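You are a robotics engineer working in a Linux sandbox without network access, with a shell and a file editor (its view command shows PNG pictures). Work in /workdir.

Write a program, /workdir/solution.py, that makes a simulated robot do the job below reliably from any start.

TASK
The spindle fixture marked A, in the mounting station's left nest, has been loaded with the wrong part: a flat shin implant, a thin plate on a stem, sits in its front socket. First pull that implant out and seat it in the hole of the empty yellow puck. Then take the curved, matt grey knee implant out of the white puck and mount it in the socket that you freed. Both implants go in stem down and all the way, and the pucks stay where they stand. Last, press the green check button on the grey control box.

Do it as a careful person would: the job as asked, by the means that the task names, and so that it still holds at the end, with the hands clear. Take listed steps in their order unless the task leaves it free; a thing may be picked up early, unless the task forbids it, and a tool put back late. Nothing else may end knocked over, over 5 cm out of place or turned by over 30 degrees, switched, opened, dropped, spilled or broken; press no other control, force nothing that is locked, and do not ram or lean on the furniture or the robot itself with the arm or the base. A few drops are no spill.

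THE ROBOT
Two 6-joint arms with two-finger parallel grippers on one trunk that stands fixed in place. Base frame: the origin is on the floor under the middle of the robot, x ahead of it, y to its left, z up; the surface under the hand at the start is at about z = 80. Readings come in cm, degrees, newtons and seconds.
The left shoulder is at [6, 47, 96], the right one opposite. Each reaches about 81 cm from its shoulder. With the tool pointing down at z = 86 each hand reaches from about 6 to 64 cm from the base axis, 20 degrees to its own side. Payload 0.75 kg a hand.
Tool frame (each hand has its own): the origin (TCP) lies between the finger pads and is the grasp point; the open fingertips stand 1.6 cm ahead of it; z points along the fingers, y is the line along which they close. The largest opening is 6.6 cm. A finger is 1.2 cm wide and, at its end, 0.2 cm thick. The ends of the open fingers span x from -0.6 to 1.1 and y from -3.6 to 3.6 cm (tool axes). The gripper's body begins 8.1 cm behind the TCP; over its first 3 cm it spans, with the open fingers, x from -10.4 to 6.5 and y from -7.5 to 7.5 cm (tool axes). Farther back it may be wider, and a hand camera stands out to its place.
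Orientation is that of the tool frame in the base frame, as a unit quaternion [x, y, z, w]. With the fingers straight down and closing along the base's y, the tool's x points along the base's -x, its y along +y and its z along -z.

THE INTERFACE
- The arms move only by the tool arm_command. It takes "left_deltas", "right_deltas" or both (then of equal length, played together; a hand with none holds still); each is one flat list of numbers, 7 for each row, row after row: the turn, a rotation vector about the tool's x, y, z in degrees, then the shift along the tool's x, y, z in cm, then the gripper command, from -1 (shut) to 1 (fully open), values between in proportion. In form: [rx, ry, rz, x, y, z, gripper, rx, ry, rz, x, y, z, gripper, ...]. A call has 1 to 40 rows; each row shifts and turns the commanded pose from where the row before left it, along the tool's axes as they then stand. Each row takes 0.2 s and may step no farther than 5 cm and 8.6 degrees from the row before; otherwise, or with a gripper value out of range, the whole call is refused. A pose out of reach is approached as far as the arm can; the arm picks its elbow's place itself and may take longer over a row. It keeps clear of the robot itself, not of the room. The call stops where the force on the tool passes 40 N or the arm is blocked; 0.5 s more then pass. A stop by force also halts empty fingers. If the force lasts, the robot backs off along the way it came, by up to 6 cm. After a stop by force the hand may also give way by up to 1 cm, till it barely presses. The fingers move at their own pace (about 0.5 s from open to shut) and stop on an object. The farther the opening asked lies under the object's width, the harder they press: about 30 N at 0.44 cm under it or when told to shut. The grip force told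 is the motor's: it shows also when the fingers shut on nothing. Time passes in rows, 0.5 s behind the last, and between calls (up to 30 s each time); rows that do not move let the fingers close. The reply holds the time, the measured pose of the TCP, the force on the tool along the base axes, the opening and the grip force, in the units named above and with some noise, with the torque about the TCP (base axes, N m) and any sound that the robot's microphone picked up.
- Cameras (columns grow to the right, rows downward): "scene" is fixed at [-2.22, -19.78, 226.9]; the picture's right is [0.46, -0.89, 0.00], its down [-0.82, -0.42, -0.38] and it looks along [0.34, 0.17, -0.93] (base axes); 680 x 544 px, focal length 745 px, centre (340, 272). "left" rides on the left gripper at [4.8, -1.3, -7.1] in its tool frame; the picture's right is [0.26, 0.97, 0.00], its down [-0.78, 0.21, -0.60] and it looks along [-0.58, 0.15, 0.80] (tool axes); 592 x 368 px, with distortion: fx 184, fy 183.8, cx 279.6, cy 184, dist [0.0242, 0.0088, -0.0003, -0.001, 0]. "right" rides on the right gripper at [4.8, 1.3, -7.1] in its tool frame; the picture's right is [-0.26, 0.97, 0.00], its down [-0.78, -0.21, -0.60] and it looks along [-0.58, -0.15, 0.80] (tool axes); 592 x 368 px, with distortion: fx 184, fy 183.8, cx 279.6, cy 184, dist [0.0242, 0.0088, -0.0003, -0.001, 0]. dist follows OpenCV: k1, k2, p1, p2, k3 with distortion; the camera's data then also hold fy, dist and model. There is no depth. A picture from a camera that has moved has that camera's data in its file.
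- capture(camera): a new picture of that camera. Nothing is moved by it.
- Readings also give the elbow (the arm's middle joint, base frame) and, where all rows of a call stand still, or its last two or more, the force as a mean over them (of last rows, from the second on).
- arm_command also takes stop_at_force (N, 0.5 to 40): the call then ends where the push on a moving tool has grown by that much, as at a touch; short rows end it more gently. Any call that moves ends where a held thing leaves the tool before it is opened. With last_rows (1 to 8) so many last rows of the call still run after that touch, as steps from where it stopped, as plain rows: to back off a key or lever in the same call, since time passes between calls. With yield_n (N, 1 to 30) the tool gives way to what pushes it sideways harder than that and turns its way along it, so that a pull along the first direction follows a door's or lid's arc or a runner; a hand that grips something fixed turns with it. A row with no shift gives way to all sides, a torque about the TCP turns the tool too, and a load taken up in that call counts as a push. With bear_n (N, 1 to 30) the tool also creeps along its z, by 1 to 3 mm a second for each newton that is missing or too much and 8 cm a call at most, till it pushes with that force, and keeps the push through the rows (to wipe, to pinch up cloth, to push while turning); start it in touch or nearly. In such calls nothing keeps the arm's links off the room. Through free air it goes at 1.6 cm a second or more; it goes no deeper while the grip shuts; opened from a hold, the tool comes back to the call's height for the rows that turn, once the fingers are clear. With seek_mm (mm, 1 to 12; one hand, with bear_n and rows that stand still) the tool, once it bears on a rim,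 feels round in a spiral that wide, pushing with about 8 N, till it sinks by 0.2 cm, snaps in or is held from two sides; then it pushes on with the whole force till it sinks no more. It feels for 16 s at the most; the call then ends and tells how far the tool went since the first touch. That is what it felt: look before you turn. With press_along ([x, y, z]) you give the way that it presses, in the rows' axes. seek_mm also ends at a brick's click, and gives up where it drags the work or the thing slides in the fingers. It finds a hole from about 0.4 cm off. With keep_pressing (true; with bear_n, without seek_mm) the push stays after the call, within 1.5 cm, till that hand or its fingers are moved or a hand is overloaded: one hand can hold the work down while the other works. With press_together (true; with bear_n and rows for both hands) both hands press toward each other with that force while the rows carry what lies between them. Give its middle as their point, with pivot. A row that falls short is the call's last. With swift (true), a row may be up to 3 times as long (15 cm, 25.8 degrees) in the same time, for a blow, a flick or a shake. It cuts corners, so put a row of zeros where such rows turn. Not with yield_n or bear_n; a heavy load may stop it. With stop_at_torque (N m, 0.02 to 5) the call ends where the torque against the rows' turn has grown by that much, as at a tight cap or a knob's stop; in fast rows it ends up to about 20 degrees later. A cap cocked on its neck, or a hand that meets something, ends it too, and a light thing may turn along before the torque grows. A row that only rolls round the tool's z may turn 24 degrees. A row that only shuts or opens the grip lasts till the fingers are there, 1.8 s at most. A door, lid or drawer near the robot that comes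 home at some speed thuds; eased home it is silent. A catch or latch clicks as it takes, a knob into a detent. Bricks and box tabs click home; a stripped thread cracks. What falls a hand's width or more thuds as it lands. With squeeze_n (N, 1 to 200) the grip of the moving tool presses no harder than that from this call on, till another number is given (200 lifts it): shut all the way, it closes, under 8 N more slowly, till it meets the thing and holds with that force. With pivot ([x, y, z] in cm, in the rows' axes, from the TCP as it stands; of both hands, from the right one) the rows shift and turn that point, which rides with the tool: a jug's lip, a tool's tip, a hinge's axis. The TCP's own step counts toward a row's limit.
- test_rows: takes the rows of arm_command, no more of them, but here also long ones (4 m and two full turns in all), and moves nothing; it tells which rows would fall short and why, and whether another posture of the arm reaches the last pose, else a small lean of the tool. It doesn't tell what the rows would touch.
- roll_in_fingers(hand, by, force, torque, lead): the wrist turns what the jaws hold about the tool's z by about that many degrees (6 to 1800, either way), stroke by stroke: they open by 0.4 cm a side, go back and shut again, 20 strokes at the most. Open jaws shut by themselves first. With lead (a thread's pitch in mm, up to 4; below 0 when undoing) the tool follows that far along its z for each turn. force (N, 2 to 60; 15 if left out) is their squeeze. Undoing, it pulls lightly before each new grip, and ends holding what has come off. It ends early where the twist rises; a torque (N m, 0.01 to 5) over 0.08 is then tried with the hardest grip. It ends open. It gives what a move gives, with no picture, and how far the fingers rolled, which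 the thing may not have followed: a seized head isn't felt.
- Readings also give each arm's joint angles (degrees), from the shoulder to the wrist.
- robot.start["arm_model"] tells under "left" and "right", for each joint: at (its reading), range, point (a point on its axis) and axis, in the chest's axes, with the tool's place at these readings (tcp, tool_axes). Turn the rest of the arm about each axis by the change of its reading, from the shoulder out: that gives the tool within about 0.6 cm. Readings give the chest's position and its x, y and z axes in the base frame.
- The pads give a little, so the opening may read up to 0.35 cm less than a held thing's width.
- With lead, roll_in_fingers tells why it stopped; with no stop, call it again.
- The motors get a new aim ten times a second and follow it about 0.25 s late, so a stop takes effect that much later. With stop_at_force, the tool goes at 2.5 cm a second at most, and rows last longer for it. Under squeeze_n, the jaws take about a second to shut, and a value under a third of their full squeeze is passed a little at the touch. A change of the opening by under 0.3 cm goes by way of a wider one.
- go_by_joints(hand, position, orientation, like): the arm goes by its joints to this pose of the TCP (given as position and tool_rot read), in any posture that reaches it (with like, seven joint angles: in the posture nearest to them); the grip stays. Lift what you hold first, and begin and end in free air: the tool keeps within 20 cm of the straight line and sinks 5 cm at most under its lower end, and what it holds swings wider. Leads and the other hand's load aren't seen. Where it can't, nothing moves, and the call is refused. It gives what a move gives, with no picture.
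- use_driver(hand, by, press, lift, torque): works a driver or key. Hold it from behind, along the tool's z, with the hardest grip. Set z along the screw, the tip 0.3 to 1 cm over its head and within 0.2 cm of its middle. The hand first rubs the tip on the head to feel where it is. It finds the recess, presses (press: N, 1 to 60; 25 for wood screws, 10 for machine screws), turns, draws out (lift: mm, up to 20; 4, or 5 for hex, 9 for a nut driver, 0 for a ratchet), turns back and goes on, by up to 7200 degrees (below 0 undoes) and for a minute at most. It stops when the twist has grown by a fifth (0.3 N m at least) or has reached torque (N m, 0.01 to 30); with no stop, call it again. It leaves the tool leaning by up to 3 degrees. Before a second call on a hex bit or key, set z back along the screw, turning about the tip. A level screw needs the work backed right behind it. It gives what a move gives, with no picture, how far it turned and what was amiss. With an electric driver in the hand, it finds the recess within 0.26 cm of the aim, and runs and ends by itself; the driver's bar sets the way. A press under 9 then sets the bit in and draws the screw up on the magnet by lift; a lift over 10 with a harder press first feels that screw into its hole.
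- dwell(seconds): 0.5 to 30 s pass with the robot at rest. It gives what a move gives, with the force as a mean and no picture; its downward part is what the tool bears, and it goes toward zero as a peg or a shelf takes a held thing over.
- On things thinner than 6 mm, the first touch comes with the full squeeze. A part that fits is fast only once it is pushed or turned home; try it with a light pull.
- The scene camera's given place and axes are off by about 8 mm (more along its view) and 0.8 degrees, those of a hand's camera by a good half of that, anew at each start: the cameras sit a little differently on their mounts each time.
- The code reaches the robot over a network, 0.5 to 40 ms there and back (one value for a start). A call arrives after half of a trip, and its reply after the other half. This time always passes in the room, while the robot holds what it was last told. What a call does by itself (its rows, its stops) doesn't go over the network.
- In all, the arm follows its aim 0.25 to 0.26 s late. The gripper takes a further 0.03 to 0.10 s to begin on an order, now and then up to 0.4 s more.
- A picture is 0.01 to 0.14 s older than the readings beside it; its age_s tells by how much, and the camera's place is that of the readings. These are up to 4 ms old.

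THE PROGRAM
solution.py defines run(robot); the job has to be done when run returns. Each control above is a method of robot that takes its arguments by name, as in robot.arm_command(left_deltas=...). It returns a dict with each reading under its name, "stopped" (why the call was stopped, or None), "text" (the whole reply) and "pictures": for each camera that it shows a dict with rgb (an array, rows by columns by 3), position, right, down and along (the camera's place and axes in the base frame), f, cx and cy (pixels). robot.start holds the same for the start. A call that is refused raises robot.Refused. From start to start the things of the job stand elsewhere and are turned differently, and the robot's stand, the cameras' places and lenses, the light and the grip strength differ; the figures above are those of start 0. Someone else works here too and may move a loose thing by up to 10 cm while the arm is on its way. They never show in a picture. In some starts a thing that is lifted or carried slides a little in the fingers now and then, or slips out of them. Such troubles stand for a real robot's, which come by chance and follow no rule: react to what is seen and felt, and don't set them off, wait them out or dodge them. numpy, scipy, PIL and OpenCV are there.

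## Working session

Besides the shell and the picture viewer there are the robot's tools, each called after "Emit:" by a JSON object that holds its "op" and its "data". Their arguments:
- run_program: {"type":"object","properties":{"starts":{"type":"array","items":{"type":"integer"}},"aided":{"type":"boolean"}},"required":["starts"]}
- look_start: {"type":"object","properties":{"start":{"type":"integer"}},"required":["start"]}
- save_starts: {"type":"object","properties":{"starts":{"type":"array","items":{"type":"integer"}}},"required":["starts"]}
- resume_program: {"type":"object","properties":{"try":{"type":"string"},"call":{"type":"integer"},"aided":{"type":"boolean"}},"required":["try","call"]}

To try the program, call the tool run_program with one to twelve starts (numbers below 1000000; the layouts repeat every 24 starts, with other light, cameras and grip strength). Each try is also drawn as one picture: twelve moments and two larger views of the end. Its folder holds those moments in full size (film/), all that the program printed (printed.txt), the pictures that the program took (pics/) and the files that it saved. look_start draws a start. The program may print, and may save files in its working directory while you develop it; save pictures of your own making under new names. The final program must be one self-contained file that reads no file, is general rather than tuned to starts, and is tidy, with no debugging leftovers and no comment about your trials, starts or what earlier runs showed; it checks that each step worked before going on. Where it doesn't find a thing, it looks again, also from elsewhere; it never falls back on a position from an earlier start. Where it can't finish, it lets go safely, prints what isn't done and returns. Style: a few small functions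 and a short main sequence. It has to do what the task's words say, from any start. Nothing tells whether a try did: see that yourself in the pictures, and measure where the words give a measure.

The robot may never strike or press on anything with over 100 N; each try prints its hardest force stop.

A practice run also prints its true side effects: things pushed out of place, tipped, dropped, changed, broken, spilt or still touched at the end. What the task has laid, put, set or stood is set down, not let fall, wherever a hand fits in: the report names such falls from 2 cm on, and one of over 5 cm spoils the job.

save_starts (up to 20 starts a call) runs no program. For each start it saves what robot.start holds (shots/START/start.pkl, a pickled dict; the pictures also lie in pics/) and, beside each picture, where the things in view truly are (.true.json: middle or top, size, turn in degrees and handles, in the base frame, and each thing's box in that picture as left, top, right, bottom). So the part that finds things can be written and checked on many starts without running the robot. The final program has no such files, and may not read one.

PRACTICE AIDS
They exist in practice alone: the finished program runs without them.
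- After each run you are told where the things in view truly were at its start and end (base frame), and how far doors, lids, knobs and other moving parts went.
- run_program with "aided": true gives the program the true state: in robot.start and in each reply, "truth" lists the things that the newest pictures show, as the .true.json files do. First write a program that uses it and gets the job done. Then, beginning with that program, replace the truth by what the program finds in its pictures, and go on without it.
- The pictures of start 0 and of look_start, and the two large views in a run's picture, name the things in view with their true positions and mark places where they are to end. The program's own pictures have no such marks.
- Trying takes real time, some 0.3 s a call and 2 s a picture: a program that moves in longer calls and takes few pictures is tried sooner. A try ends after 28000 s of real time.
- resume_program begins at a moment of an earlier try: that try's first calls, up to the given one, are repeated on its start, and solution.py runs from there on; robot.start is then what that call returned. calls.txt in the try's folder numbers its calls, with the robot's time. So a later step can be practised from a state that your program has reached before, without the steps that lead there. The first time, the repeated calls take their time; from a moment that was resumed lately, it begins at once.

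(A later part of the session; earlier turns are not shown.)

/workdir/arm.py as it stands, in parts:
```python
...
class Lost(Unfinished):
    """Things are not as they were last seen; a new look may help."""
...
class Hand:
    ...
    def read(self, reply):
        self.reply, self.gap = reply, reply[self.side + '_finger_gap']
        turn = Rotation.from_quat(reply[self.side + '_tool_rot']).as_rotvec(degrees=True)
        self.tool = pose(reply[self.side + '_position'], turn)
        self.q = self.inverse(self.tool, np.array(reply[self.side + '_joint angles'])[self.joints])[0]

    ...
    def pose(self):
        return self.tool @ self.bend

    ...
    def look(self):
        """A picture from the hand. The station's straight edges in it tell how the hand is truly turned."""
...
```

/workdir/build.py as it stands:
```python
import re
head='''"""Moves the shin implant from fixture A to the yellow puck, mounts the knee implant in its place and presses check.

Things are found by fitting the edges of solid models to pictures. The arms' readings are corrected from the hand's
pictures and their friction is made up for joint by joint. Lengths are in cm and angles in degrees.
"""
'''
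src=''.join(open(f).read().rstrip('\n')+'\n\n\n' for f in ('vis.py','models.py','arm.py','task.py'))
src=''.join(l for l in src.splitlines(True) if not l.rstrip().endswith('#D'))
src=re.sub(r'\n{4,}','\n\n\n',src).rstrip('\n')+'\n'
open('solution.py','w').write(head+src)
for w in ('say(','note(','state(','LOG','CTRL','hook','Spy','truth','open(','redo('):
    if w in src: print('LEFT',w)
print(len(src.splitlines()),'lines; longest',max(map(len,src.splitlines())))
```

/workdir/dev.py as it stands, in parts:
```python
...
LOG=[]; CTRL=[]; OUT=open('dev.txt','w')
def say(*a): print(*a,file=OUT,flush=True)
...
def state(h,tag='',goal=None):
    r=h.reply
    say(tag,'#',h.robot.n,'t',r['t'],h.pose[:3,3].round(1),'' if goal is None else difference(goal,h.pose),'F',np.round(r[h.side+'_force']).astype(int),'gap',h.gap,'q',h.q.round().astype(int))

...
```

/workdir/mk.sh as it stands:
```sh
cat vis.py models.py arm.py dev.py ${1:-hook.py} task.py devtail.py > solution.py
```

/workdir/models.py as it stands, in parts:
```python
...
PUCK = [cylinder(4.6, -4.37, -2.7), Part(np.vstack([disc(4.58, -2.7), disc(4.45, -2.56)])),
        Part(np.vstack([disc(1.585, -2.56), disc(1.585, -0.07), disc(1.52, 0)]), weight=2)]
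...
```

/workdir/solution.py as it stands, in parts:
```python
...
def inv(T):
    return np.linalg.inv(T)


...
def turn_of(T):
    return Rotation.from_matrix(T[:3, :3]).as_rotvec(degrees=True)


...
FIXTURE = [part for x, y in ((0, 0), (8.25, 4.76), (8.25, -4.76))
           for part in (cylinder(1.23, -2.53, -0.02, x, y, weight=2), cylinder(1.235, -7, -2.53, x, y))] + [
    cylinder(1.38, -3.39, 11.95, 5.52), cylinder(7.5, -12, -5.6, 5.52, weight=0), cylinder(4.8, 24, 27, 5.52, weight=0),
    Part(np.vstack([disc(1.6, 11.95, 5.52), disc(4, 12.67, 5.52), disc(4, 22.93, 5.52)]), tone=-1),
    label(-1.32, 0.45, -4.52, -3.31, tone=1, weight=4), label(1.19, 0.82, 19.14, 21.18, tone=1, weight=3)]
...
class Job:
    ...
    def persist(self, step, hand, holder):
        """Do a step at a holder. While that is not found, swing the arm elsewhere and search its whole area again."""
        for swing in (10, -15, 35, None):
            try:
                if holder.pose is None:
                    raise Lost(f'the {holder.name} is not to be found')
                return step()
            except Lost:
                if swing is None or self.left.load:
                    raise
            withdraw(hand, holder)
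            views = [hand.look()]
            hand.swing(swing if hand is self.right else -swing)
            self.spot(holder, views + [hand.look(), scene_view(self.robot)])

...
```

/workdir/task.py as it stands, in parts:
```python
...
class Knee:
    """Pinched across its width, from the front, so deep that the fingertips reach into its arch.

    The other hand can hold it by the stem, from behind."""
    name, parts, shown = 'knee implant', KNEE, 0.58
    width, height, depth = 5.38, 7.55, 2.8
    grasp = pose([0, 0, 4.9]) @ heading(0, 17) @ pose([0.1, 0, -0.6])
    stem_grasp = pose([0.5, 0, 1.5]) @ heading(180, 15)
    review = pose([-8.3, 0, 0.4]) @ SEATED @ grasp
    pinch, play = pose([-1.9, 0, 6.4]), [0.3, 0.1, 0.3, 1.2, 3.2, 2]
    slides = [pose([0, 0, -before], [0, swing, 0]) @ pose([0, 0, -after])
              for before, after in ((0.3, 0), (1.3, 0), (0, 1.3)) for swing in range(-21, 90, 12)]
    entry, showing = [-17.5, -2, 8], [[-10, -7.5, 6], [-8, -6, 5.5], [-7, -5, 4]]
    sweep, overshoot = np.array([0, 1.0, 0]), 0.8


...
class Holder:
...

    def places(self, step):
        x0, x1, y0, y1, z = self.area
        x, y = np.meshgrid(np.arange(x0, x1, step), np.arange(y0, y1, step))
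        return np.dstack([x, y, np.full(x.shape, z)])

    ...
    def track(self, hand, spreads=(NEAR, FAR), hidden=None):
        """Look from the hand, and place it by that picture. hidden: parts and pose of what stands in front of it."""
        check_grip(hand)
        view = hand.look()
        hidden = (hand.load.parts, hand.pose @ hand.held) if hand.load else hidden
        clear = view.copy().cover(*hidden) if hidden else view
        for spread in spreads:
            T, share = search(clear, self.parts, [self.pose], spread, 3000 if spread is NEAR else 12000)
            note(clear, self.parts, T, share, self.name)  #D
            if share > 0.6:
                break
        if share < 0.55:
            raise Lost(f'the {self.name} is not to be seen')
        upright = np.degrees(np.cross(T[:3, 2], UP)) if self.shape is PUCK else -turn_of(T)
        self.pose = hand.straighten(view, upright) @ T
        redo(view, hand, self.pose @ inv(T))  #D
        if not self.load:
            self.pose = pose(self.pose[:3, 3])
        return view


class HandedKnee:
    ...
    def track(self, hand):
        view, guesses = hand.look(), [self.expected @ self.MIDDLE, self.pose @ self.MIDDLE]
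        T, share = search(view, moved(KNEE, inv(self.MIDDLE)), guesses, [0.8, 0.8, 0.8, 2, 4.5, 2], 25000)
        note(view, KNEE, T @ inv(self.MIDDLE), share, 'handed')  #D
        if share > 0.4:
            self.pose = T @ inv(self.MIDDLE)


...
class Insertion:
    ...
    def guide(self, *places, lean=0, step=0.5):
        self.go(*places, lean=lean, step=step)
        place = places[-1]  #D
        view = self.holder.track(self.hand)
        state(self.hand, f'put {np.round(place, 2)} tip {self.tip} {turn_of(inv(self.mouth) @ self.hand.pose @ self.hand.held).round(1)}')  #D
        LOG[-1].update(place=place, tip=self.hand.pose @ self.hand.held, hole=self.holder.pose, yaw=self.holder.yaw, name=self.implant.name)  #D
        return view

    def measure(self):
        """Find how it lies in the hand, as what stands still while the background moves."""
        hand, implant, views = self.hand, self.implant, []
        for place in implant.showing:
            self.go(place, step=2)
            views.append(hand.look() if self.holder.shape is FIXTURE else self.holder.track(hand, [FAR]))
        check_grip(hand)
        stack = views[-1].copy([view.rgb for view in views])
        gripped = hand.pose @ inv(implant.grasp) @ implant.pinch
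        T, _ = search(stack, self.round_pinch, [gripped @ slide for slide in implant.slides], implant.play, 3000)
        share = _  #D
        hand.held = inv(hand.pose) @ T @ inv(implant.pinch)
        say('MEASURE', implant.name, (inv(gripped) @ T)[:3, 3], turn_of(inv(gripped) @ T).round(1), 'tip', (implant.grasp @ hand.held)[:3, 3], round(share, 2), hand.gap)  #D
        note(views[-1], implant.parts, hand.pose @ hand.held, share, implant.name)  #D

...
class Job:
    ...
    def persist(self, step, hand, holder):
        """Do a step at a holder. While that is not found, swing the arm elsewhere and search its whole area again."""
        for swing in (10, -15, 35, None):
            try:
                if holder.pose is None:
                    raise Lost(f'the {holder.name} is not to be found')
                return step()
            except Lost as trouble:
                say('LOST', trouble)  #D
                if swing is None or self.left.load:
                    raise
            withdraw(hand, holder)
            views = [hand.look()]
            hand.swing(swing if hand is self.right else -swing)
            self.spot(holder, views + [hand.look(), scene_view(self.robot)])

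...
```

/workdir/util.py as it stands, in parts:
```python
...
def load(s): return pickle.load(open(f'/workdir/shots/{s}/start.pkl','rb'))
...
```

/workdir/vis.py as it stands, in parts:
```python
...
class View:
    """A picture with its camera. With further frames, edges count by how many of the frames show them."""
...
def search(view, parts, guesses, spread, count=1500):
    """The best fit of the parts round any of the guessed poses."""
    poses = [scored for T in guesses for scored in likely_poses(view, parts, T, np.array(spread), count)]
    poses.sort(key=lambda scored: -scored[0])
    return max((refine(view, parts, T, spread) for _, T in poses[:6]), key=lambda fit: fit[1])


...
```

View /workdir/mine/a.png

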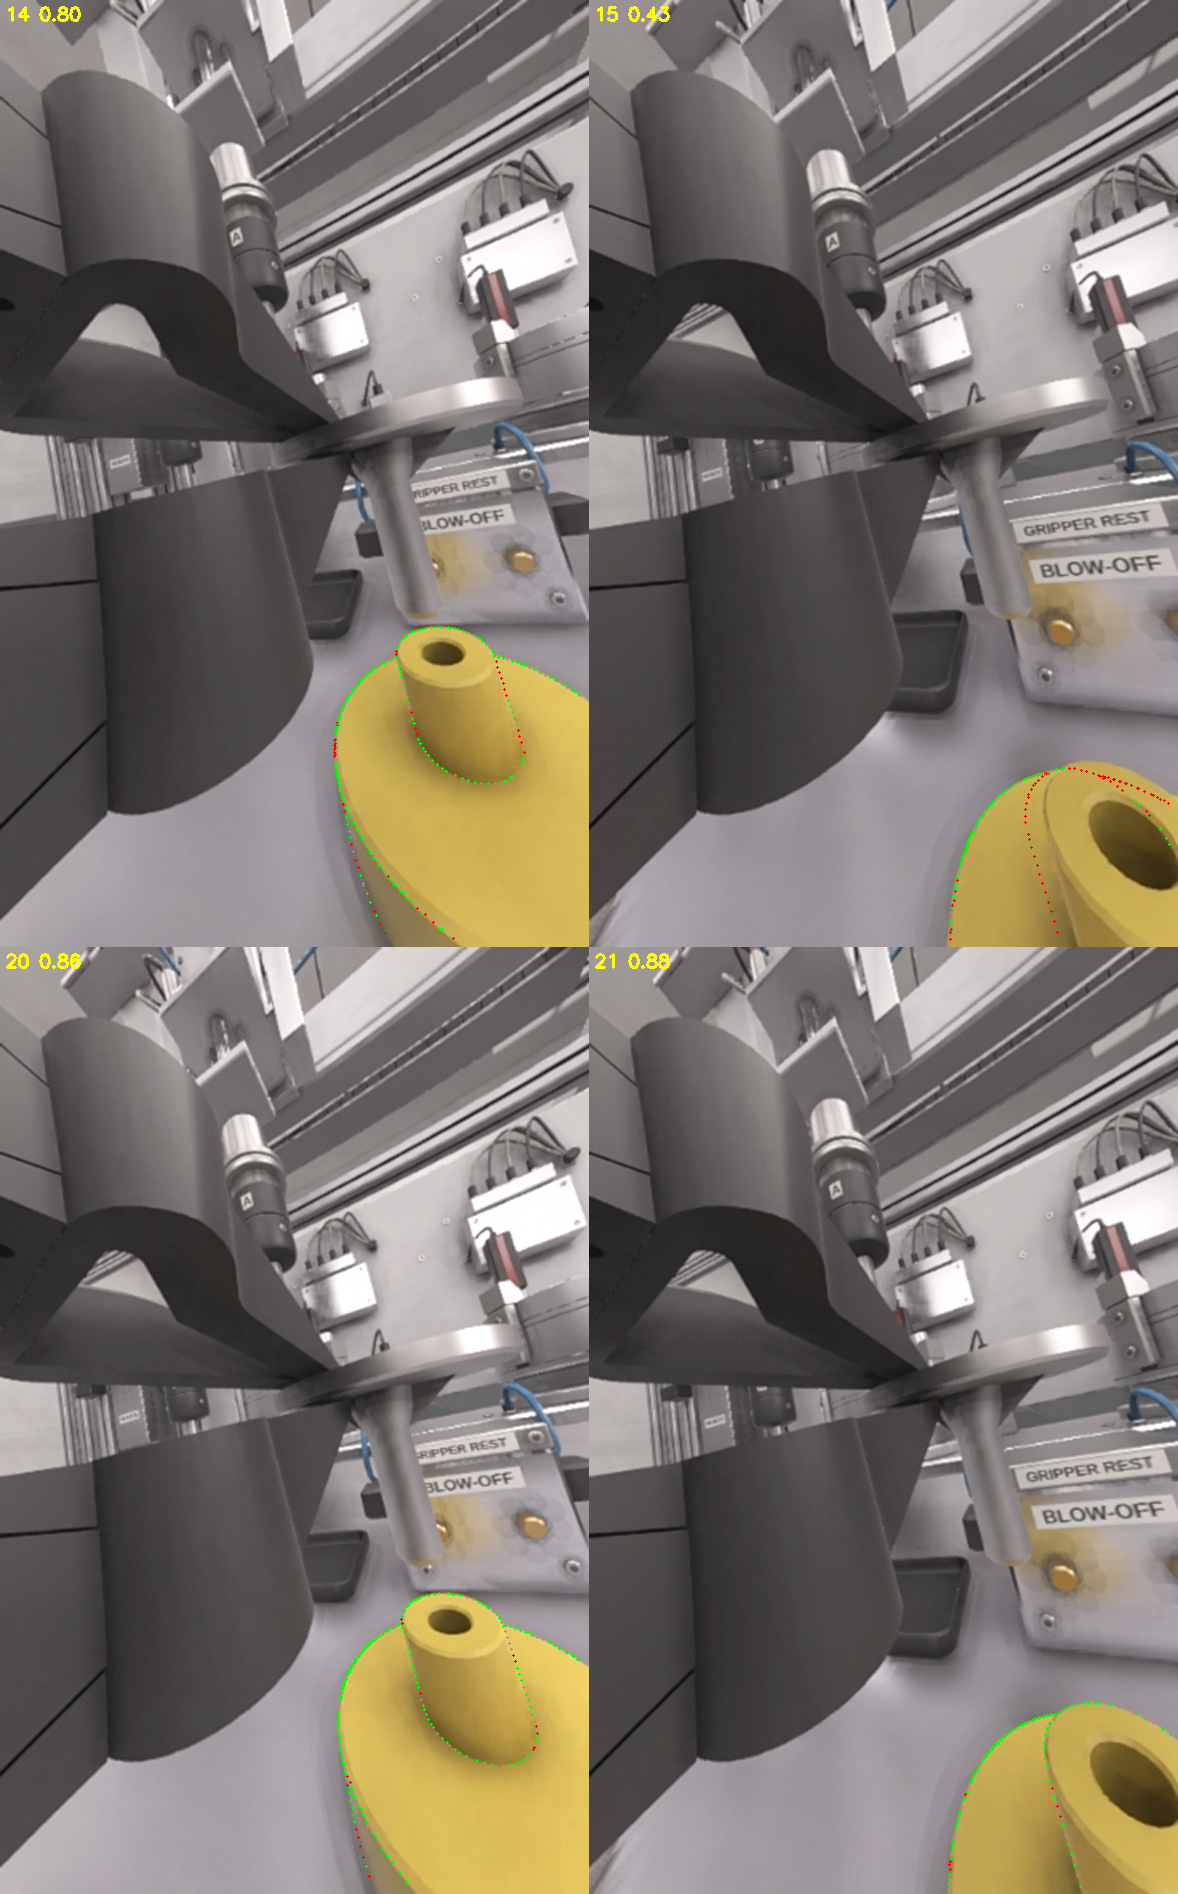

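```bash
cd /workdir; cat > t50.py <<'E'
from dbg import *
import glob
NEAR, FAR = [0.35, 0.35, 0.35, 0.6, 0.6, 0.6], [1.3, 1.3, 1.3, 1.2, 1.2, 1.2]
for d in sorted(glob.glob('runs/064_start*')):
    L=pickle.load(open(d+'/log.pkl','rb'))
    idx=[i for i,l in enumerate(L) if l.get('fits') and len(l['fits'][0][0])==3][:3]
    out=[]
    for a,b in zip(idx,idx[1:]):
        l=L[b]; v=View(l['pic']); v.camera=l['camera']; v.free=np.unpackbits(l['fits'][0][3]).reshape(v.free.shape)
        T0=pose(L[a]['fits'][0][1][:3,3])
        T,s=search(v,PUCK,[T0],NEAR,3000)
        out.append(f"{b}: far {l['fits'][0][2]:.2f} {l['fits'][0][1][:3,3]-T0[:3,3]} near {s:.2f} {T[:3,3]-T0[:3,3]}")
    print(d[9:],' | '.join(out))
E
python t50.py; cat fit66.py | head -40
```

```text
start14 16: far 0.89 [0.14 0.09 0.07] near 0.90 [0.09 0.11 0.1 ] | 17: far 0.88 [-0.09 -0.04 -0.07] near 0.88 [-0.09 -0.04 -0.07]
start24 15: far 0.81 [ 0.49 -0.31  0.04] near 0.82 [ 0.38 -0.28  0.11] | 16: far 0.82 [-0.44  0.42 -0.14] near 0.81 [-0.4   0.41 -0.15]
start28 15: far 0.90 [ 0.16  0.07 -0.06] near 0.88 [ 0.11  0.08 -0.03] | 16: far 0.83 [-0.14 -0.1   0.01] near 0.84 [-0.15 -0.1   0.01]
start29 15: far 0.87 [ 0.09 -0.07  0.05] near 0.89 [-0.01 -0.04  0.12] | 16: far 0.85 [-0.02  0.14  0.02] near 0.86 [-0.02  0.14  0.01]
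start32 15: far 0.43 [ 1.58  0.7  -1.43] near 0.86 [ 0.23 -0.01 -0.08] | 20: far 0.86 [-1.67 -0.82  1.27] near 0.65 [-1.22 -0.78  1.05]
start33 16: far 0.87 [ 0.09  0.13 -0.18] near 0.86 [ 0.09  0.14 -0.18] | 17: far 0.85 [ 0.   -0.02  0.04] near 0.85 [-0.   -0.02  0.04]
start42 16: far 0.92 [-0.    0.07 -0.16] near 0.92 [-0.01  0.07 -0.16] | 17: far 0.85 [ 0.04 -0.07  0.13] near 0.86 [ 0.03 -0.07  0.14]
start72 15: far 0.41 [ 2.81 -0.35 -2.63] near 0.87 [ 0.04  0.03 -0.06] | 20: far 0.88 [-2.85  0.3   2.65] near 0.33 [ 0.67  0.01 -0.05]
start73 15: far 0.87 [ 0.05  0.03 -0.06] near 0.85 [ 0.12  0.01 -0.11] | 16: far 0.81 [-0.01  0.02  0.14] near 0.81 [-0.02  0.02  0.13]
start85 15: far 0.89 [ 0.18 -0.07  0.25] near 0.79 [ 0.31 -0.11  0.18] | 16: far 0.85 [-0.08 -0.05 -0.02] near 0.85 [-0.08 -0.05 -0.02]
import sys,json
from dbg import *
exec(open('arm.py').read())
say=note=state=lambda *a:None
exec(open('task.py').read())
def view_of(f):
    d=json.load(open(f[:-4]+'.json')); d['rgb']=cv2.imread(f)[...,::-1].copy(); return View(d)
CAM=np.eye(4); r,d_,a=unit(np.array([-0.26,0.97,0])),np.array([-0.78,-0.21,-0.6]),np.array([-0.58,-0.15,0.8])
U,_,V=np.linalg.svd(np.c_[r,d_,a]); CAM[:3,:3]=U@V; CAM[:3,3]=4.8,1.3,-7.1
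def fit(f,gap):
    v=view_of(f); v.camera=CAM.copy()
    T,_=search(v,fingertips(gap),[np.eye(4)],[0.55,0.55,0.55,0.1,0.1,0.1],8000)
    v.camera=pose(-T[:3,3])@v.camera; v.cover(whole_fingers(gap),np.eye(4))
    g=inv(Knee.grasp)@Knee.pinch; parts=moved(KNEE,inv(Knee.pinch))
    fits=[search(v,parts,[g@pose([x,0,-dz],[0,s,0]) for x in (-1,0,1) for dz in (0.3,1.3,2.3,3.3)],[0.3,0.15,0.3,2,3.2,2],1500) for s in range(-45,50,12)]
    T,sh=max(fits,key=lambda f:f[1]); D=inv(g)@T
    print(f[-26:],D[:3,3].round(2),turn_of(D).round(1),round(sh,2),[round(f[1],2) for f in fits])
if __name__=='__main__':
    for f,g in zip(sys.argv[1::2],sys.argv[2::2]): fit(f,float(g))
```

```bash
cd /workdir; cp task.py task_v60.py; cp arm.py arm_v60.py
python - <<'E'
s=open('task.py').read()
def sub(a,b):
    global s
    assert s.count(a)==1,a
    s=s.replace(a,b)
sub("""              for before, after in ((0.3, 0), (1.3, 0), (0, 1.3)) for swing in range(-21, 90, 12)]""",
    """              for before, after in ((0.3, 0), (1.3, 0), (2.4, 0), (0, 1.3)) for swing in range(-33, 90, 12)]""")
sub("""            views.append(hand.look() if self.holder.shape is FIXTURE else self.holder.track(hand, [FAR]))""",
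    """            spreads = [NEAR, FAR] if views else [FAR]
            views.append(hand.look() if self.holder.shape is FIXTURE else self.holder.track(hand, spreads))""")
sub("""            raise Lost(f'the {self.name} is not to be seen')""","""            raise self.missing()""")
sub("""                    raise Lost(f'the {holder.name} is not to be found')""","""                    raise holder.missing()""")
sub("""    def places(self, step):""","""    def missing(self):
        return Lost(f'the {self.name}' + (f' with the {self.load.name} in it' if self.load else '') + ' is not seen')

    def places(self, step):""")
sub("""            except Lost as trouble:
                say('LOST', trouble)  #D""","""            except Lost:
                say('LOST', sys.exc_info()[1])  #D""")
sub("""        place = places[-1]  #D
        view = self.holder.track(self.hand)
        state(self.hand, f'put {np.round(place, 2)} tip {self.tip} {turn_of(inv(self.mouth) @ self.hand.pose @ self.hand.held).round(1)}')  #D
        LOG[-1].update(place=place, tip=self.hand.pose @ self.hand.held, hole=self.holder.pose, yaw=self.holder.yaw, name=self.implant.name)  #D
        return view
""","""        place = places[-1]  #D
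        view = self.holder.track(self.hand)  #D
        state(self.hand, f'put {np.round(place, 2)} tip {self.tip} {turn_of(inv(self.mouth) @ self.hand.pose @ self.hand.held).round(1)}')  #D
        LOG[-1].update(place=place, tip=self.hand.pose @ self.hand.held, hole=self.holder.pose, yaw=self.holder.yaw, name=self.implant.name)  #D
        return view  #D
        return self.holder.track(self.hand)
""")
open('task.py','w').write(s)
E
python build.py; cp solution.py cand_v4.py; diff cand_v4.py sol_final_v3.py; sh mk.sh; ls runs | tail -15; tail -30 runs/066*/dev.txt | cut -c1-200; tail -25 runs/066*/calls.txt | cut -c1-160
```

```text
1007 lines; longest 120
596,598c596
<     """Pinched across its width, from the front, so deep that the fingertips reach into its arch.
< 
<     The other hand can hold it by the stem, from behind."""
---
>     """Pinched across its width, from the front. The other hand can hold it by the stem, from behind."""
600,601c598,599
<     width, height, depth = 5.38, 7.55, 2.8
<     grasp = pose([0, 0, 4.9]) @ heading(0, 17) @ pose([0.1, 0, -0.6])
---
>     width, height, depth = 5.65, 7.55, 2.8
>     grasp = pose([0, 0, 4.9]) @ heading(0, 20) @ pose([0.2, 0, -2.0])
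603,604c601,602
<     review = pose([-8.3, 0, 0.4]) @ SEATED @ grasp
<     pinch, play = pose([-1.9, 0, 6.4]), [0.3, 0.1, 0.3, 1.2, 3.2, 2]
---
>     review = pose([-7, 0, 0]) @ SEATED @ grasp
>     pinch, play = pose([-2.15, 0, 5.95]), [0.3, 0.1, 0.3, 1.2, 3.2, 2]
606c604
<               for before, after in ((0.3, 0), (1.3, 0), (2.4, 0), (0, 1.3)) for swing in range(-33, 90, 12)]
---
>               for before, after in ((0.3, 0), (1.3, 0), (0, 1.3)) for swing in range(-21, 90, 12)]
629,631d626
<     def missing(self):
<         return Lost(f'the {self.name}' + (f' with the {self.load.name} in it' if self.load else '') + ' is not seen')
< 
661c656
<             raise self.missing()
---
>             raise Lost(f'the {self.name} is not to be seen')
685c680
<     for back, within in ((7, 1.0), (4.5, 0.25), (2.2, 0.25), (0, 0.25)):
---
>     for back, within in ((6, 1.0), (3.2, 0.25), (1.5, 0.25), (0, 0.25)):
720c715
<     return 12 - swing_in(hand) / 2
---
>     return 14 - swing_in(hand) / 2
789,790c784
<             spreads = [NEAR, FAR] if views else [FAR]
<             views.append(hand.look() if self.holder.shape is FIXTURE else self.holder.track(hand, spreads))
---
>             views.append(hand.look() if self.holder.shape is FIXTURE else self.holder.track(hand, [FAR]))
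933c927
<                     raise holder.missing()
---
>                     raise Lost(f'the {holder.name} is not to be found')
063_start72
063_start73
063_start85
064_start14
064_start24
064_start28
064_start29
064_start32
064_start33
064_start42
064_start72
064_start73
064_start85
065_start72
066_start72
77 107.8 s arm_command
78 107.8 s capture
79 109.7 s arm_command
80 109.7 s capture
81 112.2 s dwell
82 113.0 s arm_command
83 113.0 s capture
84 113.7 s arm_command
85 113.7 s capture
86 114.4 s arm_command
87 114.4 s capture
88 115.8 s arm_command
89 115.8 s capture
90 116.5 s arm_command
91 116.5 s capture
92 117.2 s arm_command
93 117.2 s capture
94 118.2 s arm_command
95 118.2 s capture
96 119.1 s arm_command
97 119.1 s capture
98 120.0 s arm_command
99 120.0 s capture
100 121.0 s arm_command
101 121.0 s capturetail: cannot open 'runs/066*/dev.txt' for reading: No such file or directory
```

Emit:
{"op": "run_program", "data": {"starts": [72,32,73,85,11,18,22,5], "aided": true}}

```text
start 72: the program ran to its end; ended at 304 s after 186 calls; force stops 0; side effects: none; picture: runs/067_start72/film.png
truly, at the start (base frame, cm): flat shin implant middle [69.4, -19.0, 105.6], turned -90.0 degrees; yellow puck socket top [42.9, -35.6, 82.0], turned 23.0 degrees; matt knee implant middle [44.0, -11.0, 85.9], turned -90.0 degrees; fixture A socket 1 top [69.5, -19.0, 103.0], turned -90.0 degrees; check button middle [61.7, 35.0, 86.8], slid to -0.0 (shut 0.0, open 0.5); carrier puck middle [42.9, -35.6, 82.3], turned 23.0 degrees; emergency stop button middle [62.7, 52.8, 88.7], slid to 0.0 (shut 0.0, open 0.9); nest selector switch middle [62.0, 46.5, 87.1], turned to -40.0 degrees (shut -40.0, open 40.0); turn button middle [61.7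, 40.5, 86.8], slid to -0.0 (shut 0.0, open 0.5)
truly, at the end (base frame, cm): flat shin implant middle [43.0, -35.8, 84.6], turned -122.0 degrees; matt knee implant middle [69.4, -19.0, 106.9], turned -79.0 degrees; check button middle [61.7, 35.0, 86.8], slid to -0.0 (shut 0.0, open 0.5); carrier puck middle [43.0, -35.9, 82.3], turned 23.0 degrees; emergency stop button middle [62.7, 52.8, 88.7], slid to 0.0 (shut 0.0, open 0.9); nest selector switch middle [62.0, 46.5, 87.1], turned to -40.0 degrees (shut -40.0, open 40.0); turn button middle [61.7, 40.5, 86.8], slid to -0.0 (shut 0.0, open 0.5)
truly, parts that move: check button slides from 0 (shut) to 5 (open) mm: -0 at the start, -0 to 5 on the way, -0 at the end; emergency stop button slides from 0 (shut) to 9 (open) mm: 0 at the start, 0 to 0 on the way, 0 at the end; nest selector switch turns from -40 (shut) to 40 (open) degrees: -40 at the start, -40 to -40 on the way, -40 at the end; turn button slides from 0 (shut) to 5 (open) mm: -0 at the start, -0 to -0 on the way, -0 at the end; left turning nest turns from 0 (shut) to 360 (open) degrees: -0 at the start, -0 to -0 on the way, -0 at the end; right turning nest turns from 0 (shut) to 360 (open) degrees: 0 at the start, 0 to 0 on the way, 0 at the end; hold-down plate slides from 0 (shut) to 80 (open) mm: -0 at the start, -0 to -0 on the way, -0 at the end; middle table drawer slides from 0 (shut) to 380 (open) mm: 0 at the start, 0 to 0 on the way, 0 at the end

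start 32: the program ran to its end; ended at 160 s after 108 calls; force stops 0; side effects: none; picture: runs/067_start32/film.png
truly, at the start (base frame, cm): flat shin implant middle [69.4, -19.0, 105.6], turned -90.0 degrees; yellow puck socket top [47.0, -32.3, 82.0], turned -113.0 degrees; matt knee implant middle [44.0, -11.0, 85.9], turned -90.0 degrees; fixture A socket 1 top [69.5, -19.0, 103.0], turned -90.0 degrees; check button middle [61.7, 35.0, 86.8], slid to -0.0 (shut 0.0, open 0.5); carrier puck middle [47.0, -32.3, 82.3], turned -113.0 degrees; emergency stop button middle [62.7, 52.8, 88.7], slid to 0.0 (shut 0.0, open 0.9); nest selector switch middle [62.0, 46.5, 87.1], turned to -40.0 degrees (shut -40.0, open 40.0); turn button middle [61.7, 40.5, 86.8], slid to -0.0 (shut 0.0, open 0.5)
truly, at the end (base frame, cm): flat shin implant middle [47.0, -32.9, 84.6], turned -105.0 degrees; matt knee implant middle [69.4, -19.0, 106.9], turned -82.0 degrees; fixture A socket 1 top [69.5, -19.0, 103.0], turned -90.0 degrees; check button middle [61.7, 35.0, 86.8], slid to -0.0 (shut 0.0, open 0.5); emergency stop button middle [62.7, 52.8, 88.7], slid to 0.0 (shut 0.0, open 0.9); nest selector switch middle [62.0, 46.5, 87.1], turned to -40.0 degrees (shut -40.0, open 40.0); turn button middle [61.7, 40.5, 86.8], slid to -0.0 (shut 0.0, open 0.5)
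truly, parts that move: check button slides from 0 (shut) to 5 (open) mm: -0 at the start, -0 to 5 on the way, -0 at the end; emergency stop button slides from 0 (shut) to 9 (open) mm: 0 at the start, 0 to 0 on the way, 0 at the end; nest selector switch turns from -40 (shut) to 40 (open) degrees: -40 at the start, -40 to -40 on the way, -40 at the end; turn button slides from 0 (shut) to 5 (open) mm: -0 at the start, -0 to -0 on the way, -0 at the end; left turning nest turns from 0 (shut) to 360 (open) degrees: -0 at the start, -0 to -0 on the way, -0 at the end; right turning nest turns from 0 (shut) to 360 (open) degrees: 0 at the start, 0 to 0 on the way, 0 at the end; middle table drawer slides from 0 (shut) to 380 (open) mm: 0 at the start, 0 to 0 on the way, 0 at the end; hold-down plate slides from 0 (shut) to 80 (open) mm: -0 at the start, -0 to -0 on the way, -0 at the end

start 73: the program ran to its end; ended at 158 s after 108 calls; force stops 0; side effects: none; picture: runs/067_start73/film.png
truly, at the start (base frame, cm): flat shin implant middle [69.4, -19.0, 105.6], turned -90.0 degrees; yellow puck socket top [40.5, -28.4, 82.0], turned -93.0 degrees; matt knee implant middle [44.0, -11.0, 85.9], turned -90.0 degrees; check button middle [61.7, 35.0, 86.8], slid to -0.0 (shut 0.0, open 0.5); carrier puck middle [40.5, -28.4, 82.3], turned -93.0 degrees; emergency stop button middle [62.7, 52.8, 88.7], slid to 0.0 (shut 0.0, open 0.9); nest selector switch middle [62.0, 46.5, 87.1], turned to -40.0 degrees (shut -40.0, open 40.0); turn button middle [61.7, 40.5, 86.8], slid to -0.0 (shut 0.0, open 0.5)
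truly, at the end (base frame, cm): flat shin implant middle [40.6, -28.6, 84.6], turned -109.0 degrees; yellow puck socket top [40.8, -28.6, 82.0], turned -93.0 degrees; matt knee implant middle [69.4, -19.0, 106.9], turned -78.0 degrees; check button middle [61.7, 35.0, 86.8], slid to -0.0 (shut 0.0, open 0.5); emergency stop button middle [62.7, 52.8, 88.7], slid to 0.0 (shut 0.0, open 0.9); nest selector switch middle [62.0, 46.5, 87.1], turned to -40.0 degrees (shut -40.0, open 40.0); turn button middle [61.7, 40.5, 86.8], slid to -0.0 (shut 0.0, open 0.5)
truly, parts that move: check button slides from 0 (shut) to 5 (open) mm: -0 at the start, -0 to 5 on the way, -0 at the end; emergency stop button slides from 0 (shut) to 9 (open) mm: 0 at the start, 0 to 0 on the way, 0 at the end; nest selector switch turns from -40 (shut) to 40 (open) degrees: -40 at the start, -40 to -40 on the way, -40 at the end; turn button slides from 0 (shut) to 5 (open) mm: -0 at the start, -0 to -0 on the way, -0 at the end; left turning nest turns from 0 (shut) to 360 (open) degrees: -0 at the start, -0.1 to -0 on the way, -0 at the end; right turning nest turns from 0 (shut) to 360 (open) degrees: 0 at the start, 0 to 0 on the way, 0 at the end; middle table drawer slides from 0 (shut) to 380 (open) mm: 0 at the start, 0 to 0 on the way, 0 at the end; hold-down plate slides from 0 (shut) to 80 (open) mm: -0 at the start, -0 to -0 on the way, -0 at the end

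start 85: the program ran to its end; ended at 160 s after 106 calls; force stops 0; side effects: none; picture: runs/067_start85/film.png
truly, at the start (base frame, cm): flat shin implant middle [69.4, -19.0, 105.6], turned -90.0 degrees; yellow puck socket top [48.8, -37.8, 82.0], turned 19.0 degrees; matt knee implant middle [44.0, -11.0, 85.9], turned -90.0 degrees; check button middle [61.7, 35.0, 86.8], slid to -0.0 (shut 0.0, open 0.5); carrier puck middle [48.8, -37.8, 82.3], turned 19.0 degrees; emergency stop button middle [62.7, 52.8, 88.7], slid to 0.0 (shut 0.0, open 0.9); nest selector switch middle [62.0, 46.5, 87.1], turned to -40.0 degrees (shut -40.0, open 40.0); turn button middle [61.7, 40.5, 86.8], slid to -0.0 (shut 0.0, open 0.5)
truly, at the end (base frame, cm): flat shin implant middle [49.5, -38.0, 84.6], turned -121.0 degrees; yellow puck socket top [49.6, -38.1, 82.0], turned 20.0 degrees; matt knee implant middle [69.5, -19.1, 106.9], turned -78.0 degrees; check button middle [61.7, 35.0, 86.8], slid to -0.0 (shut 0.0, open 0.5); carrier puck middle [49.6, -38.1, 82.3], turned 20.0 degrees; emergency stop button middle [62.7, 52.8, 88.7], slid to 0.0 (shut 0.0, open 0.9); nest selector switch middle [62.0, 46.5, 87.1], turned to -40.0 degrees (shut -40.0, open 40.0); turn button middle [61.7, 40.5, 86.8], slid to -0.0 (shut 0.0, open 0.5)
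truly, parts that move: check button slides from 0 (shut) to 5 (open) mm: -0 at the start, -0 to 5 on the way, -0 at the end; emergency stop button slides from 0 (shut) to 9 (open) mm: 0 at the start, 0 to 0 on the way, 0 at the end; nest selector switch turns from -40 (shut) to 40 (open) degrees: -40 at the start, -40 to -40 on the way, -40 at the end; turn button slides from 0 (shut) to 5 (open) mm: -0 at the start, -0 to -0 on the way, -0 at the end; left turning nest turns from 0 (shut) to 360 (open) degrees: -0 at the start, -0 to -0 on the way, -0 at the end; right turning nest turns from 0 (shut) to 360 (open) degrees: 0 at the start, 0 to 0 on the way, 0 at the end; hold-down plate slides from 0 (shut) to 80 (open) mm: -0 at the start, -0 to -0 on the way, -0 at the end; middle table drawer slides from 0 (shut) to 380 (open) mm: 0 at the start, 0 to 0 on the way, 0 at the end

start 11: the program ran to its end; ended at 159 s after 108 calls; force stops 0; side effects: none; picture: runs/067_start11/film.png
truly, at the start (base frame, cm): flat shin implant middle [69.4, -14.0, 105.6], turned -90.0 degrees; yellow puck socket top [41.5, -29.9, 82.0], turned 54.0 degrees; matt knee implant middle [44.0, -6.0, 85.9], turned -90.0 degrees; fixture A socket 1 top [69.5, -14.0, 103.0], turned -90.0 degrees; check button middle [61.7, 40.0, 86.8], slid to -0.0 (shut 0.0, open 0.5); carrier puck middle [41.5, -29.9, 82.3], turned 54.0 degrees; turn button middle [61.7, 45.5, 86.8], slid to -0.0 (shut 0.0, open 0.5); nest selector switch middle [62.0, 51.5, 87.1], turned to -40.0 degrees (shut -40.0, open 40.0); emergency stop button middle [62.7, 57.8, 88.7], slid to 0.0 (shut 0.0, open 0.9)
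truly, at the end (base frame, cm): flat shin implant middle [41.7, -29.9, 84.6], turned -121.0 degrees; matt knee implant middle [69.4, -14.0, 106.9], turned -78.0 degrees; check button middle [61.7, 40.0, 86.8], slid to -0.0 (shut 0.0, open 0.5); turn button middle [61.7, 45.5, 86.8], slid to -0.0 (shut 0.0, open 0.5); nest selector switch middle [62.0, 51.5, 87.1], turned to -40.0 degrees (shut -40.0, open 40.0); emergency stop button middle [62.7, 57.8, 88.7], slid to 0.0 (shut 0.0, open 0.9); carrier puck middle [41.8, -30.0, 82.3], turned 53.0 degrees
truly, parts that move: check button slides from 0 (shut) to 5 (open) mm: -0 at the start, -0 to 5 on the way, -0 at the end; turn button slides from 0 (shut) to 5 (open) mm: -0 at the start, -0 to -0 on the way, -0 at the end; nest selector switch turns from -40 (shut) to 40 (open) degrees: -40 at the start, -40 to -40 on the way, -40 at the end; emergency stop button slides from 0 (shut) to 9 (open) mm: 0 at the start, 0 to 0 on the way, 0 at the end; left turning nest turns from 0 (shut) to 360 (open) degrees: -0 at the start, -0 to -0 on the way, -0 at the end; right turning nest turns from 0 (shut) to 360 (open) degrees: 0 at the start, 0 to 0 on the way, 0 at the end; middle table drawer slides from 0 (shut) to 380 (open) mm: 0 at the start, 0 to 0 on the way, 0 at the end; hold-down plate slides from 0 (shut) to 80 (open) mm: -0 at the start, -0 to -0 on the way, -0 at the end

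start 18: the program ran to its end; ended at 160 s after 107 calls; force stops 0; side effects: none; picture: runs/067_start18/film.png
truly, at the start (base frame, cm): flat shin implant middle [69.4, -14.0, 105.6], turned -90.0 degrees; yellow puck socket top [37.0, -26.7, 82.0], turned 56.0 degrees; matt knee implant middle [44.0, -6.0, 85.9], turned -90.0 degrees; fixture A socket 1 top [69.5, -14.0, 103.0], turned -90.0 degrees; check button middle [61.7, 40.0, 86.8], slid to -0.0 (shut 0.0, open 0.5); carrier puck middle [37.0, -26.7, 82.3], turned 56.0 degrees; turn button middle [61.7, 45.5, 86.8], slid to -0.0 (shut 0.0, open 0.5); nest selector switch middle [62.0, 51.5, 87.1], turned to -40.0 degrees (shut -40.0, open 40.0); emergency stop button middle [62.7, 57.8, 88.7], slid to 0.0 (shut 0.0, open 0.9)
truly, at the end (base frame, cm): flat shin implant middle [37.2, -26.5, 84.6], turned -125.0 degrees; matt knee implant middle [69.4, -14.0, 106.9], turned -80.0 degrees; check button middle [61.7, 40.0, 86.8], slid to -0.0 (shut 0.0, open 0.5); turn button middle [61.7, 45.5, 86.8], slid to -0.0 (shut 0.0, open 0.5); nest selector switch middle [62.0, 51.5, 87.1], turned to -40.0 degrees (shut -40.0, open 40.0); carrier puck middle [37.3, -26.6, 82.3], turned 56.0 degrees; emergency stop button middle [62.7, 57.8, 88.7], slid to 0.0 (shut 0.0, open 0.9)
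truly, parts that move: check button slides from 0 (shut) to 5 (open) mm: -0 at the start, -0 to 5 on the way, -0 at the end; turn button slides from 0 (shut) to 5 (open) mm: -0 at the start, -0 to -0 on the way, -0 at the end; nest selector switch turns from -40 (shut) to 40 (open) degrees: -40 at the start, -40 to -40 on the way, -40 at the end; emergency stop button slides from 0 (shut) to 9 (open) mm: 0 at the start, 0 to 0 on the way, 0 at the end; left turning nest turns from 0 (shut) to 360 (open) degrees: -0 at the start, -0 to -0 on the way, -0 at the end; right turning nest turns from 0 (shut) to 360 (open) degrees: 0 at the start, 0 to 0 on the way, 0 at the end; hold-down plate slides from 0 (shut) to 80 (open) mm: -0 at the start, -0 to -0 on the way, -0 at the end; middle table drawer slides from 0 (shut) to 380 (open) mm: 0 at the start, 0 to 0 on the way, 0 at the end

start 22: the program ran to its end; ended at 163 s after 108 calls; force stops 0; side effects: none; picture: runs/067_start22/film.png
truly, at the start (base frame, cm): flat shin implant middle [74.4, -24.0, 105.6], turned -90.0 degrees; yellow puck socket top [47.0, -40.5, 82.0], turned -165.0 degrees; matt knee implant middle [49.0, -16.0, 85.9], turned -90.0 degrees; fixture A socket 1 top [74.5, -24.0, 103.0], turned -90.0 degrees; check button middle [66.7, 30.0, 86.8], slid to -0.0 (shut 0.0, open 0.5); carrier puck middle [47.0, -40.5, 82.3], turned -165.0 degrees
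truly, at the end (base frame, cm): flat shin implant middle [47.0, -40.5, 84.6], turned -113.0 degrees; yellow puck socket top [47.1, -40.6, 82.0], turned -165.0 degrees; matt knee implant middle [74.4, -24.0, 106.9], turned -79.0 degrees; check button middle [66.7, 30.0, 86.8], slid to -0.0 (shut 0.0, open 0.5); carrier puck middle [47.1, -40.6, 82.3], turned -165.0 degrees
truly, parts that move: check button slides from 0 (shut) to 5 (open) mm: -0 at the start, -0 to 5 on the way, -0 at the end; left turning nest turns from 0 (shut) to 360 (open) degrees: -0 at the start, -0 to -0 on the way, -0 at the end; right turning nest turns from 0 (shut) to 360 (open) degrees: 0 at the start, 0 to 0 on the way, 0 at the end; middle table drawer slides from 0 (shut) to 380 (open) mm: 0 at the start, 0 to 0 on the way, 0 at the end; hold-down plate slides from 0 (shut) to 80 (open) mm: -0 at the start, -0 to -0 on the way, -0 at the end; main switch turns from 0 (shut) to 90 (open) degrees: 90 at the start, 90 to 90 on the way, 90 at the end; left table drawer slides from 0 (shut) to 380 (open) mm: 0 at the start, 0 to 0 on the way, 0 at the end; turn button slides from 0 (shut) to 5 (open) mm: -0 at the start, -0 to -0 on the way, -0 at the end

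start 5: the program ran to its end; ended at 161 s after 110 calls; force stops 0; side effects: none; picture: runs/067_start5/film.png
truly, at the start (base frame, cm): flat shin implant middle [69.4, -19.0, 105.6], turned -90.0 degrees; yellow puck socket top [40.0, -29.8, 82.0], turned -79.0 degrees; matt knee implant middle [44.0, -11.0, 85.9], turned -90.0 degrees; check button middle [61.7, 35.0, 86.8], slid to -0.0 (shut 0.0, open 0.5); carrier puck middle [40.0, -29.8, 82.3], turned -79.0 degrees; emergency stop button middle [62.7, 52.8, 88.7], slid to 0.0 (shut 0.0, open 0.9); nest selector switch middle [62.0, 46.5, 87.1], turned to -40.0 degrees (shut -40.0, open 40.0); turn button middle [61.7, 40.5, 86.8], slid to -0.0 (shut 0.0, open 0.5)
truly, at the end (base frame, cm): flat shin implant middle [40.1, -30.3, 84.6], turned -118.0 degrees; matt knee implant middle [69.4, -19.0, 106.9], turned -82.0 degrees; fixture A socket 1 top [69.5, -19.0, 103.0], turned -90.0 degrees; check button middle [61.7, 35.0, 86.8], slid to -0.0 (shut 0.0, open 0.5); emergency stop button middle [62.7, 52.8, 88.7], slid to 0.0 (shut 0.0, open 0.9); nest selector switch middle [62.0, 46.5, 87.1], turned to -40.0 degrees (shut -40.0, open 40.0); carrier puck middle [40.2, -30.4, 82.3], turned -79.0 degrees; turn button middle [61.7, 40.5, 86.8], slid to -0.0 (shut 0.0, open 0.5)
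truly, parts that move: check button slides from 0 (shut) to 5 (open) mm: -0 at the start, -0 to 5 on the way, -0 at the end; emergency stop button slides from 0 (shut) to 9 (open) mm: 0 at the start, 0 to 0 on the way, 0 at the end; nest selector switch turns from -40 (shut) to 40 (open) degrees: -40 at the start, -40 to -40 on the way, -40 at the end; turn button slides from 0 (shut) to 5 (open) mm: -0 at the start, -0 to -0 on the way, -0 at the end; left turning nest turns from 0 (shut) to 360 (open) degrees: -0 at the start, -0 to -0 on the way, -0 at the end; right turning nest turns from 0 (shut) to 360 (open) degrees: 0 at the start, 0 to 0 on the way, 0 at the end; middle table drawer slides from 0 (shut) to 380 (open) mm: 0 at the start, 0 to 0 on the way, 0 at the end; hold-down plate slides from 0 (shut) to 80 (open) mm: -0 at the start, -0 to -0 on the way, -0 at the end
```

```bash
cd /workdir; python rep.py 067 v | cut -c1-260
```

```text
067_start5 pecks [1, 1] t 161.2 []
      MEASURE shin [ 0.08 -0.09 0.11] [ 0.7 1.1 -2.6] tip [-0.07 -0.05 0.08] 0.65 0.51
      SEEN shin [ 0.09 0.01 0.49 1.04 -2.73 7.83] 0.57
      SEEN shin [ 0.07 0.04 -0.03 0.06 1.23 -0.26] 0.6
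      MEASURE knee [-0.01 -0. 0.14] [ 0.2 7.2 -0. ] tip [-0.83 0.01 -0.05] 0.8 5.37
      SEEN knee [-0.02 -0.08 0.1 0.05 -0.15 0.05] 0.62
      SEEN knee [ 0. -0.06 0.05 -0.48 -0.42 0.87] 0.82
      shin 1 bias [ 0.07  0.14 -0.04] sd [0. 0. 0.] tilt 11.0
      knee 2 bias [0.09 0.   0.05] sd [0.01 0.01 0.01] tilt 12.0
067_start11 pecks [1, 1] t 158.9 []
      MEASURE shin [ 0.05 -0.14 0.03] [0.7 1.1 1.4] tip [-0.01 -0.07 0. ] 0.73 0.5
      SEEN shin [ 0.05 0.03 0.82 -0.17 1.16 -0.07] 0.76
      SEEN shin [ 0.04 0.02 -0.2 0.26 2.66 -4.04] 0.67
      MEASURE knee [-0.09 -0.06 -0.05] [ 0.3 -0.2 -0.9] tip [-0.07 -0.05 -0.04] 0.84 5.42
      SEEN knee [-0.05 -0.01 0.09 -0.79 0.79 0.57] 0.84
      SEEN knee [ 0.02 0.03 0.09 0.34 -0.74 -0.51] 0.91
      shin 1 bias [ 0.07 -0.    0.05] sd [0. 0. 0.] tilt 11.0
      knee 1 bias [ 0.1  -0.01  0.21] sd [0. 0. 0.] tilt 12.0
067_start18 pecks [1, 1] t 159.9 []
      MEASURE shin [ 0.05 0.04 -0.01] [-0.3 0.6 -0.7] tip [-0.02 0.01 -0.01] 0.66 0.5
      SEEN shin [-0.02 0.06 0.88 0.6 0.59 1.54] 0.67
      SEEN shin [ 0.04 0.05 -0.15 1.42 1.39 4.66] 0.56
      MEASURE knee [ 0.01 -0.12 0.19] [-0.2 -0. 1.1] tip [ 0.01 -0.11 0.19] 0.79 5.34
      SEEN knee [ 0.03 0.05 0.11 0.26 0.25 -1.7 ] 0.72
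      SEEN knee [ 0.03 0.06 0.08 0.46 -0.8 -1.9 ] 0.8
      shin 1 bias [ 0.07 -0.01 -0.07] sd [0. 0. 0.] tilt 12.0
      knee 1 bias [ 0.07 -0.01  0.11] sd [0. 0. 0.] tilt 12.0
067_start22 pecks [1, 1] t 163.1 []
      MEASURE shin [0.41 0.05 0.09] [-0.6 1.2 -7.8] tip [ 0.13 -0.06 0.09] 0.65 0.51
      SEEN shin [-0.05 0.02 0.94 0.27 -0.31 8.06] 0.72
      SEEN shin [ 0.05 0.08 -0.12 -0.59 2.53 -2.29] 0.57
      MEASURE knee [ 0.06 -0.02 0.1 ] [-0.5 0.1 1. ] tip [ 0.04 -0.05 0.09] 0.83 5.34
      SEEN knee [ 0.07 -0.03 0.12 -0.19 -0.78 0.27] 0.68
      SEEN knee [-0.01 -0.05 0.05 -0.68 -0.31 -0.57] 0.86
      shin 1 bias [ 0.21  0.16 -0.03] sd [0. 0. 0.] tilt 11.0
      knee 1 bias [0.09 0.03 0.13] sd [0. 0. 0.] tilt 12.0
067_start32 pecks [1, 1] t 160.4 []
      MEASURE shin [-0. 0.03 0.02] [-0.1 1.5 0.7] tip [-0.11 0.02 0.01] 0.75 0.55
      SEEN shin [-0.05 -0.05 0.87 -0.18 0.62 5.82] 0.71
      SEEN shin [ 0.07 -0.03 -0.07 -0.3 0.93 -0.36] 0.62
      MEASURE knee [ 0.13 -0.06 0.05] [-0.3 8.2 -0.7] tip [-0.8 -0.11 -0.16] 0.83 5.4
      SEEN knee [ 0. -0.07 0.1 -0.28 0.31 0.32] 0.64
      SEEN knee [-0.06 0.01 0.08 1.1 0.02 -2.2 ] 0.81
      shin 1 bias [-0.01 -0.01  0.04] sd [0. 0. 0.] tilt 11.0
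      knee 1 bias [ 0.06 -0.04  0.13] sd [0. 0. 0.] tilt 12.0
067_start72 pecks [1, 2] t 304.1 ['REGRIP 13.429159620148177', 'SLID knee implant [ 0.59 -0.03  0.38] [-0.2 -0.2  0.4] 0.61', 'SLID knee implant [-0.61  0.02 -0.37] [ 0.4  3.1 -0.5] 0.69']
      MEASURE shin [0.04 0.05 0.06] [0.2 1. 1.8] tip [-0. 0.09 0.04] 0.72 0.54
      SEEN shin [ 0.02 0.08 0.94 -0.38 0.77 0.05] 0.72
      SEEN shin [ 0.09 0.03 -0.01 -0.04 0.15 -1.13] 0.71
      MEASURE knee [-0.11 -0.02 0.05] [-0.7 0.4 0.1] tip [-0.15 -0.09 0.03] 0.8 5.38
      MEASURE knee [-0.1 -0.04 0.2 ] [-1.7 13.4 -1. ] tip [-1.64 -0.25 -0.06] 0.81 5.33
      MEASURE knee [ 0.04 -0. -0.08] [0.8 3.1 0.3] tip [-0.31 0.1 -0.17] 0.85 5.4
      SEEN knee [ 0.03 0.09 -0.14 1.31 -1.68 2.07] 0.74
      SEEN knee [-0. -0.05 0.08 -0.61 -0.46 0.12] 0.84
      shin 2 bias [ 0.14  0.05 -0.02] sd [0.03 0.01 0.05] tilt 11.0
      knee 3 bias [0.45 0.04 0.38] sd [0.33 0.04 0.18] tilt 18.0
067_start73 pecks [1, 1] t 158.2 []
      MEASURE shin [ 0.03 -0.07 0.09] [ 0.7 1. -1.5] tip [-0.09 -0.02 0.07] 0.76 0.51
      SEEN shin [ 0.03 -0.07 0.78 0.16 0.24 6.11] 0.61
      SEEN shin [ -0.04 0.03 -0.2 -1.15 3.74 -10.48] 0.69
      MEASURE knee [0.01 0. 0.1 ] [ 0.2 0.4 -0.3] tip [-0.03 0.02 0.09] 0.82 5.34
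      SEEN knee [-0.02 -0.05 0.1 -0.32 1.13 0.31] 0.87
      SEEN knee [-0.07 -0.01 0.04 0.17 0.04 -0.05] 0.92
      shin 1 bias [ 0.    0.01 -0.02] sd [0. 0. 0.] tilt 12.0
      knee 1 bias [ 0.04 -0.    0.14] sd [0. 0. 0.] tilt 12.0
067_start85 pecks [1, 1] t 160.0 []
      MEASURE shin [-0.16 -0.21 0.08] [ 0.8 -0. 3.1] tip [-0.09 -0.1 0.06] 0.78 0.54
      SEEN shin [ 0.01 -0.02 0.78 0.05 1.16 2.81] 0.79
      SEEN shin [-0.05 0.01 -0.04 0.02 1.8 -2.67] 0.8
      MEASURE knee [-0.1 0.01 -1.62] [ 0.9 -1.5 1.8] tip [ 0.07 0.18 -1.56] 0.84 5.81
      SEEN knee [ 0.03 -0.05 0.07 -0.16 0.33 0.23] 0.86
      SEEN knee [ 0.03 -0.07 0.09 -0.18 -0.79 -0.5 ] 0.91
      shin 1 bias [0.05 0.03 0.04] sd [0. 0. 0.] tilt 12.0
      knee 1 bias [-0.03  0.05  0.1 ] sd [0. 0. 0.] tilt 12.0
```

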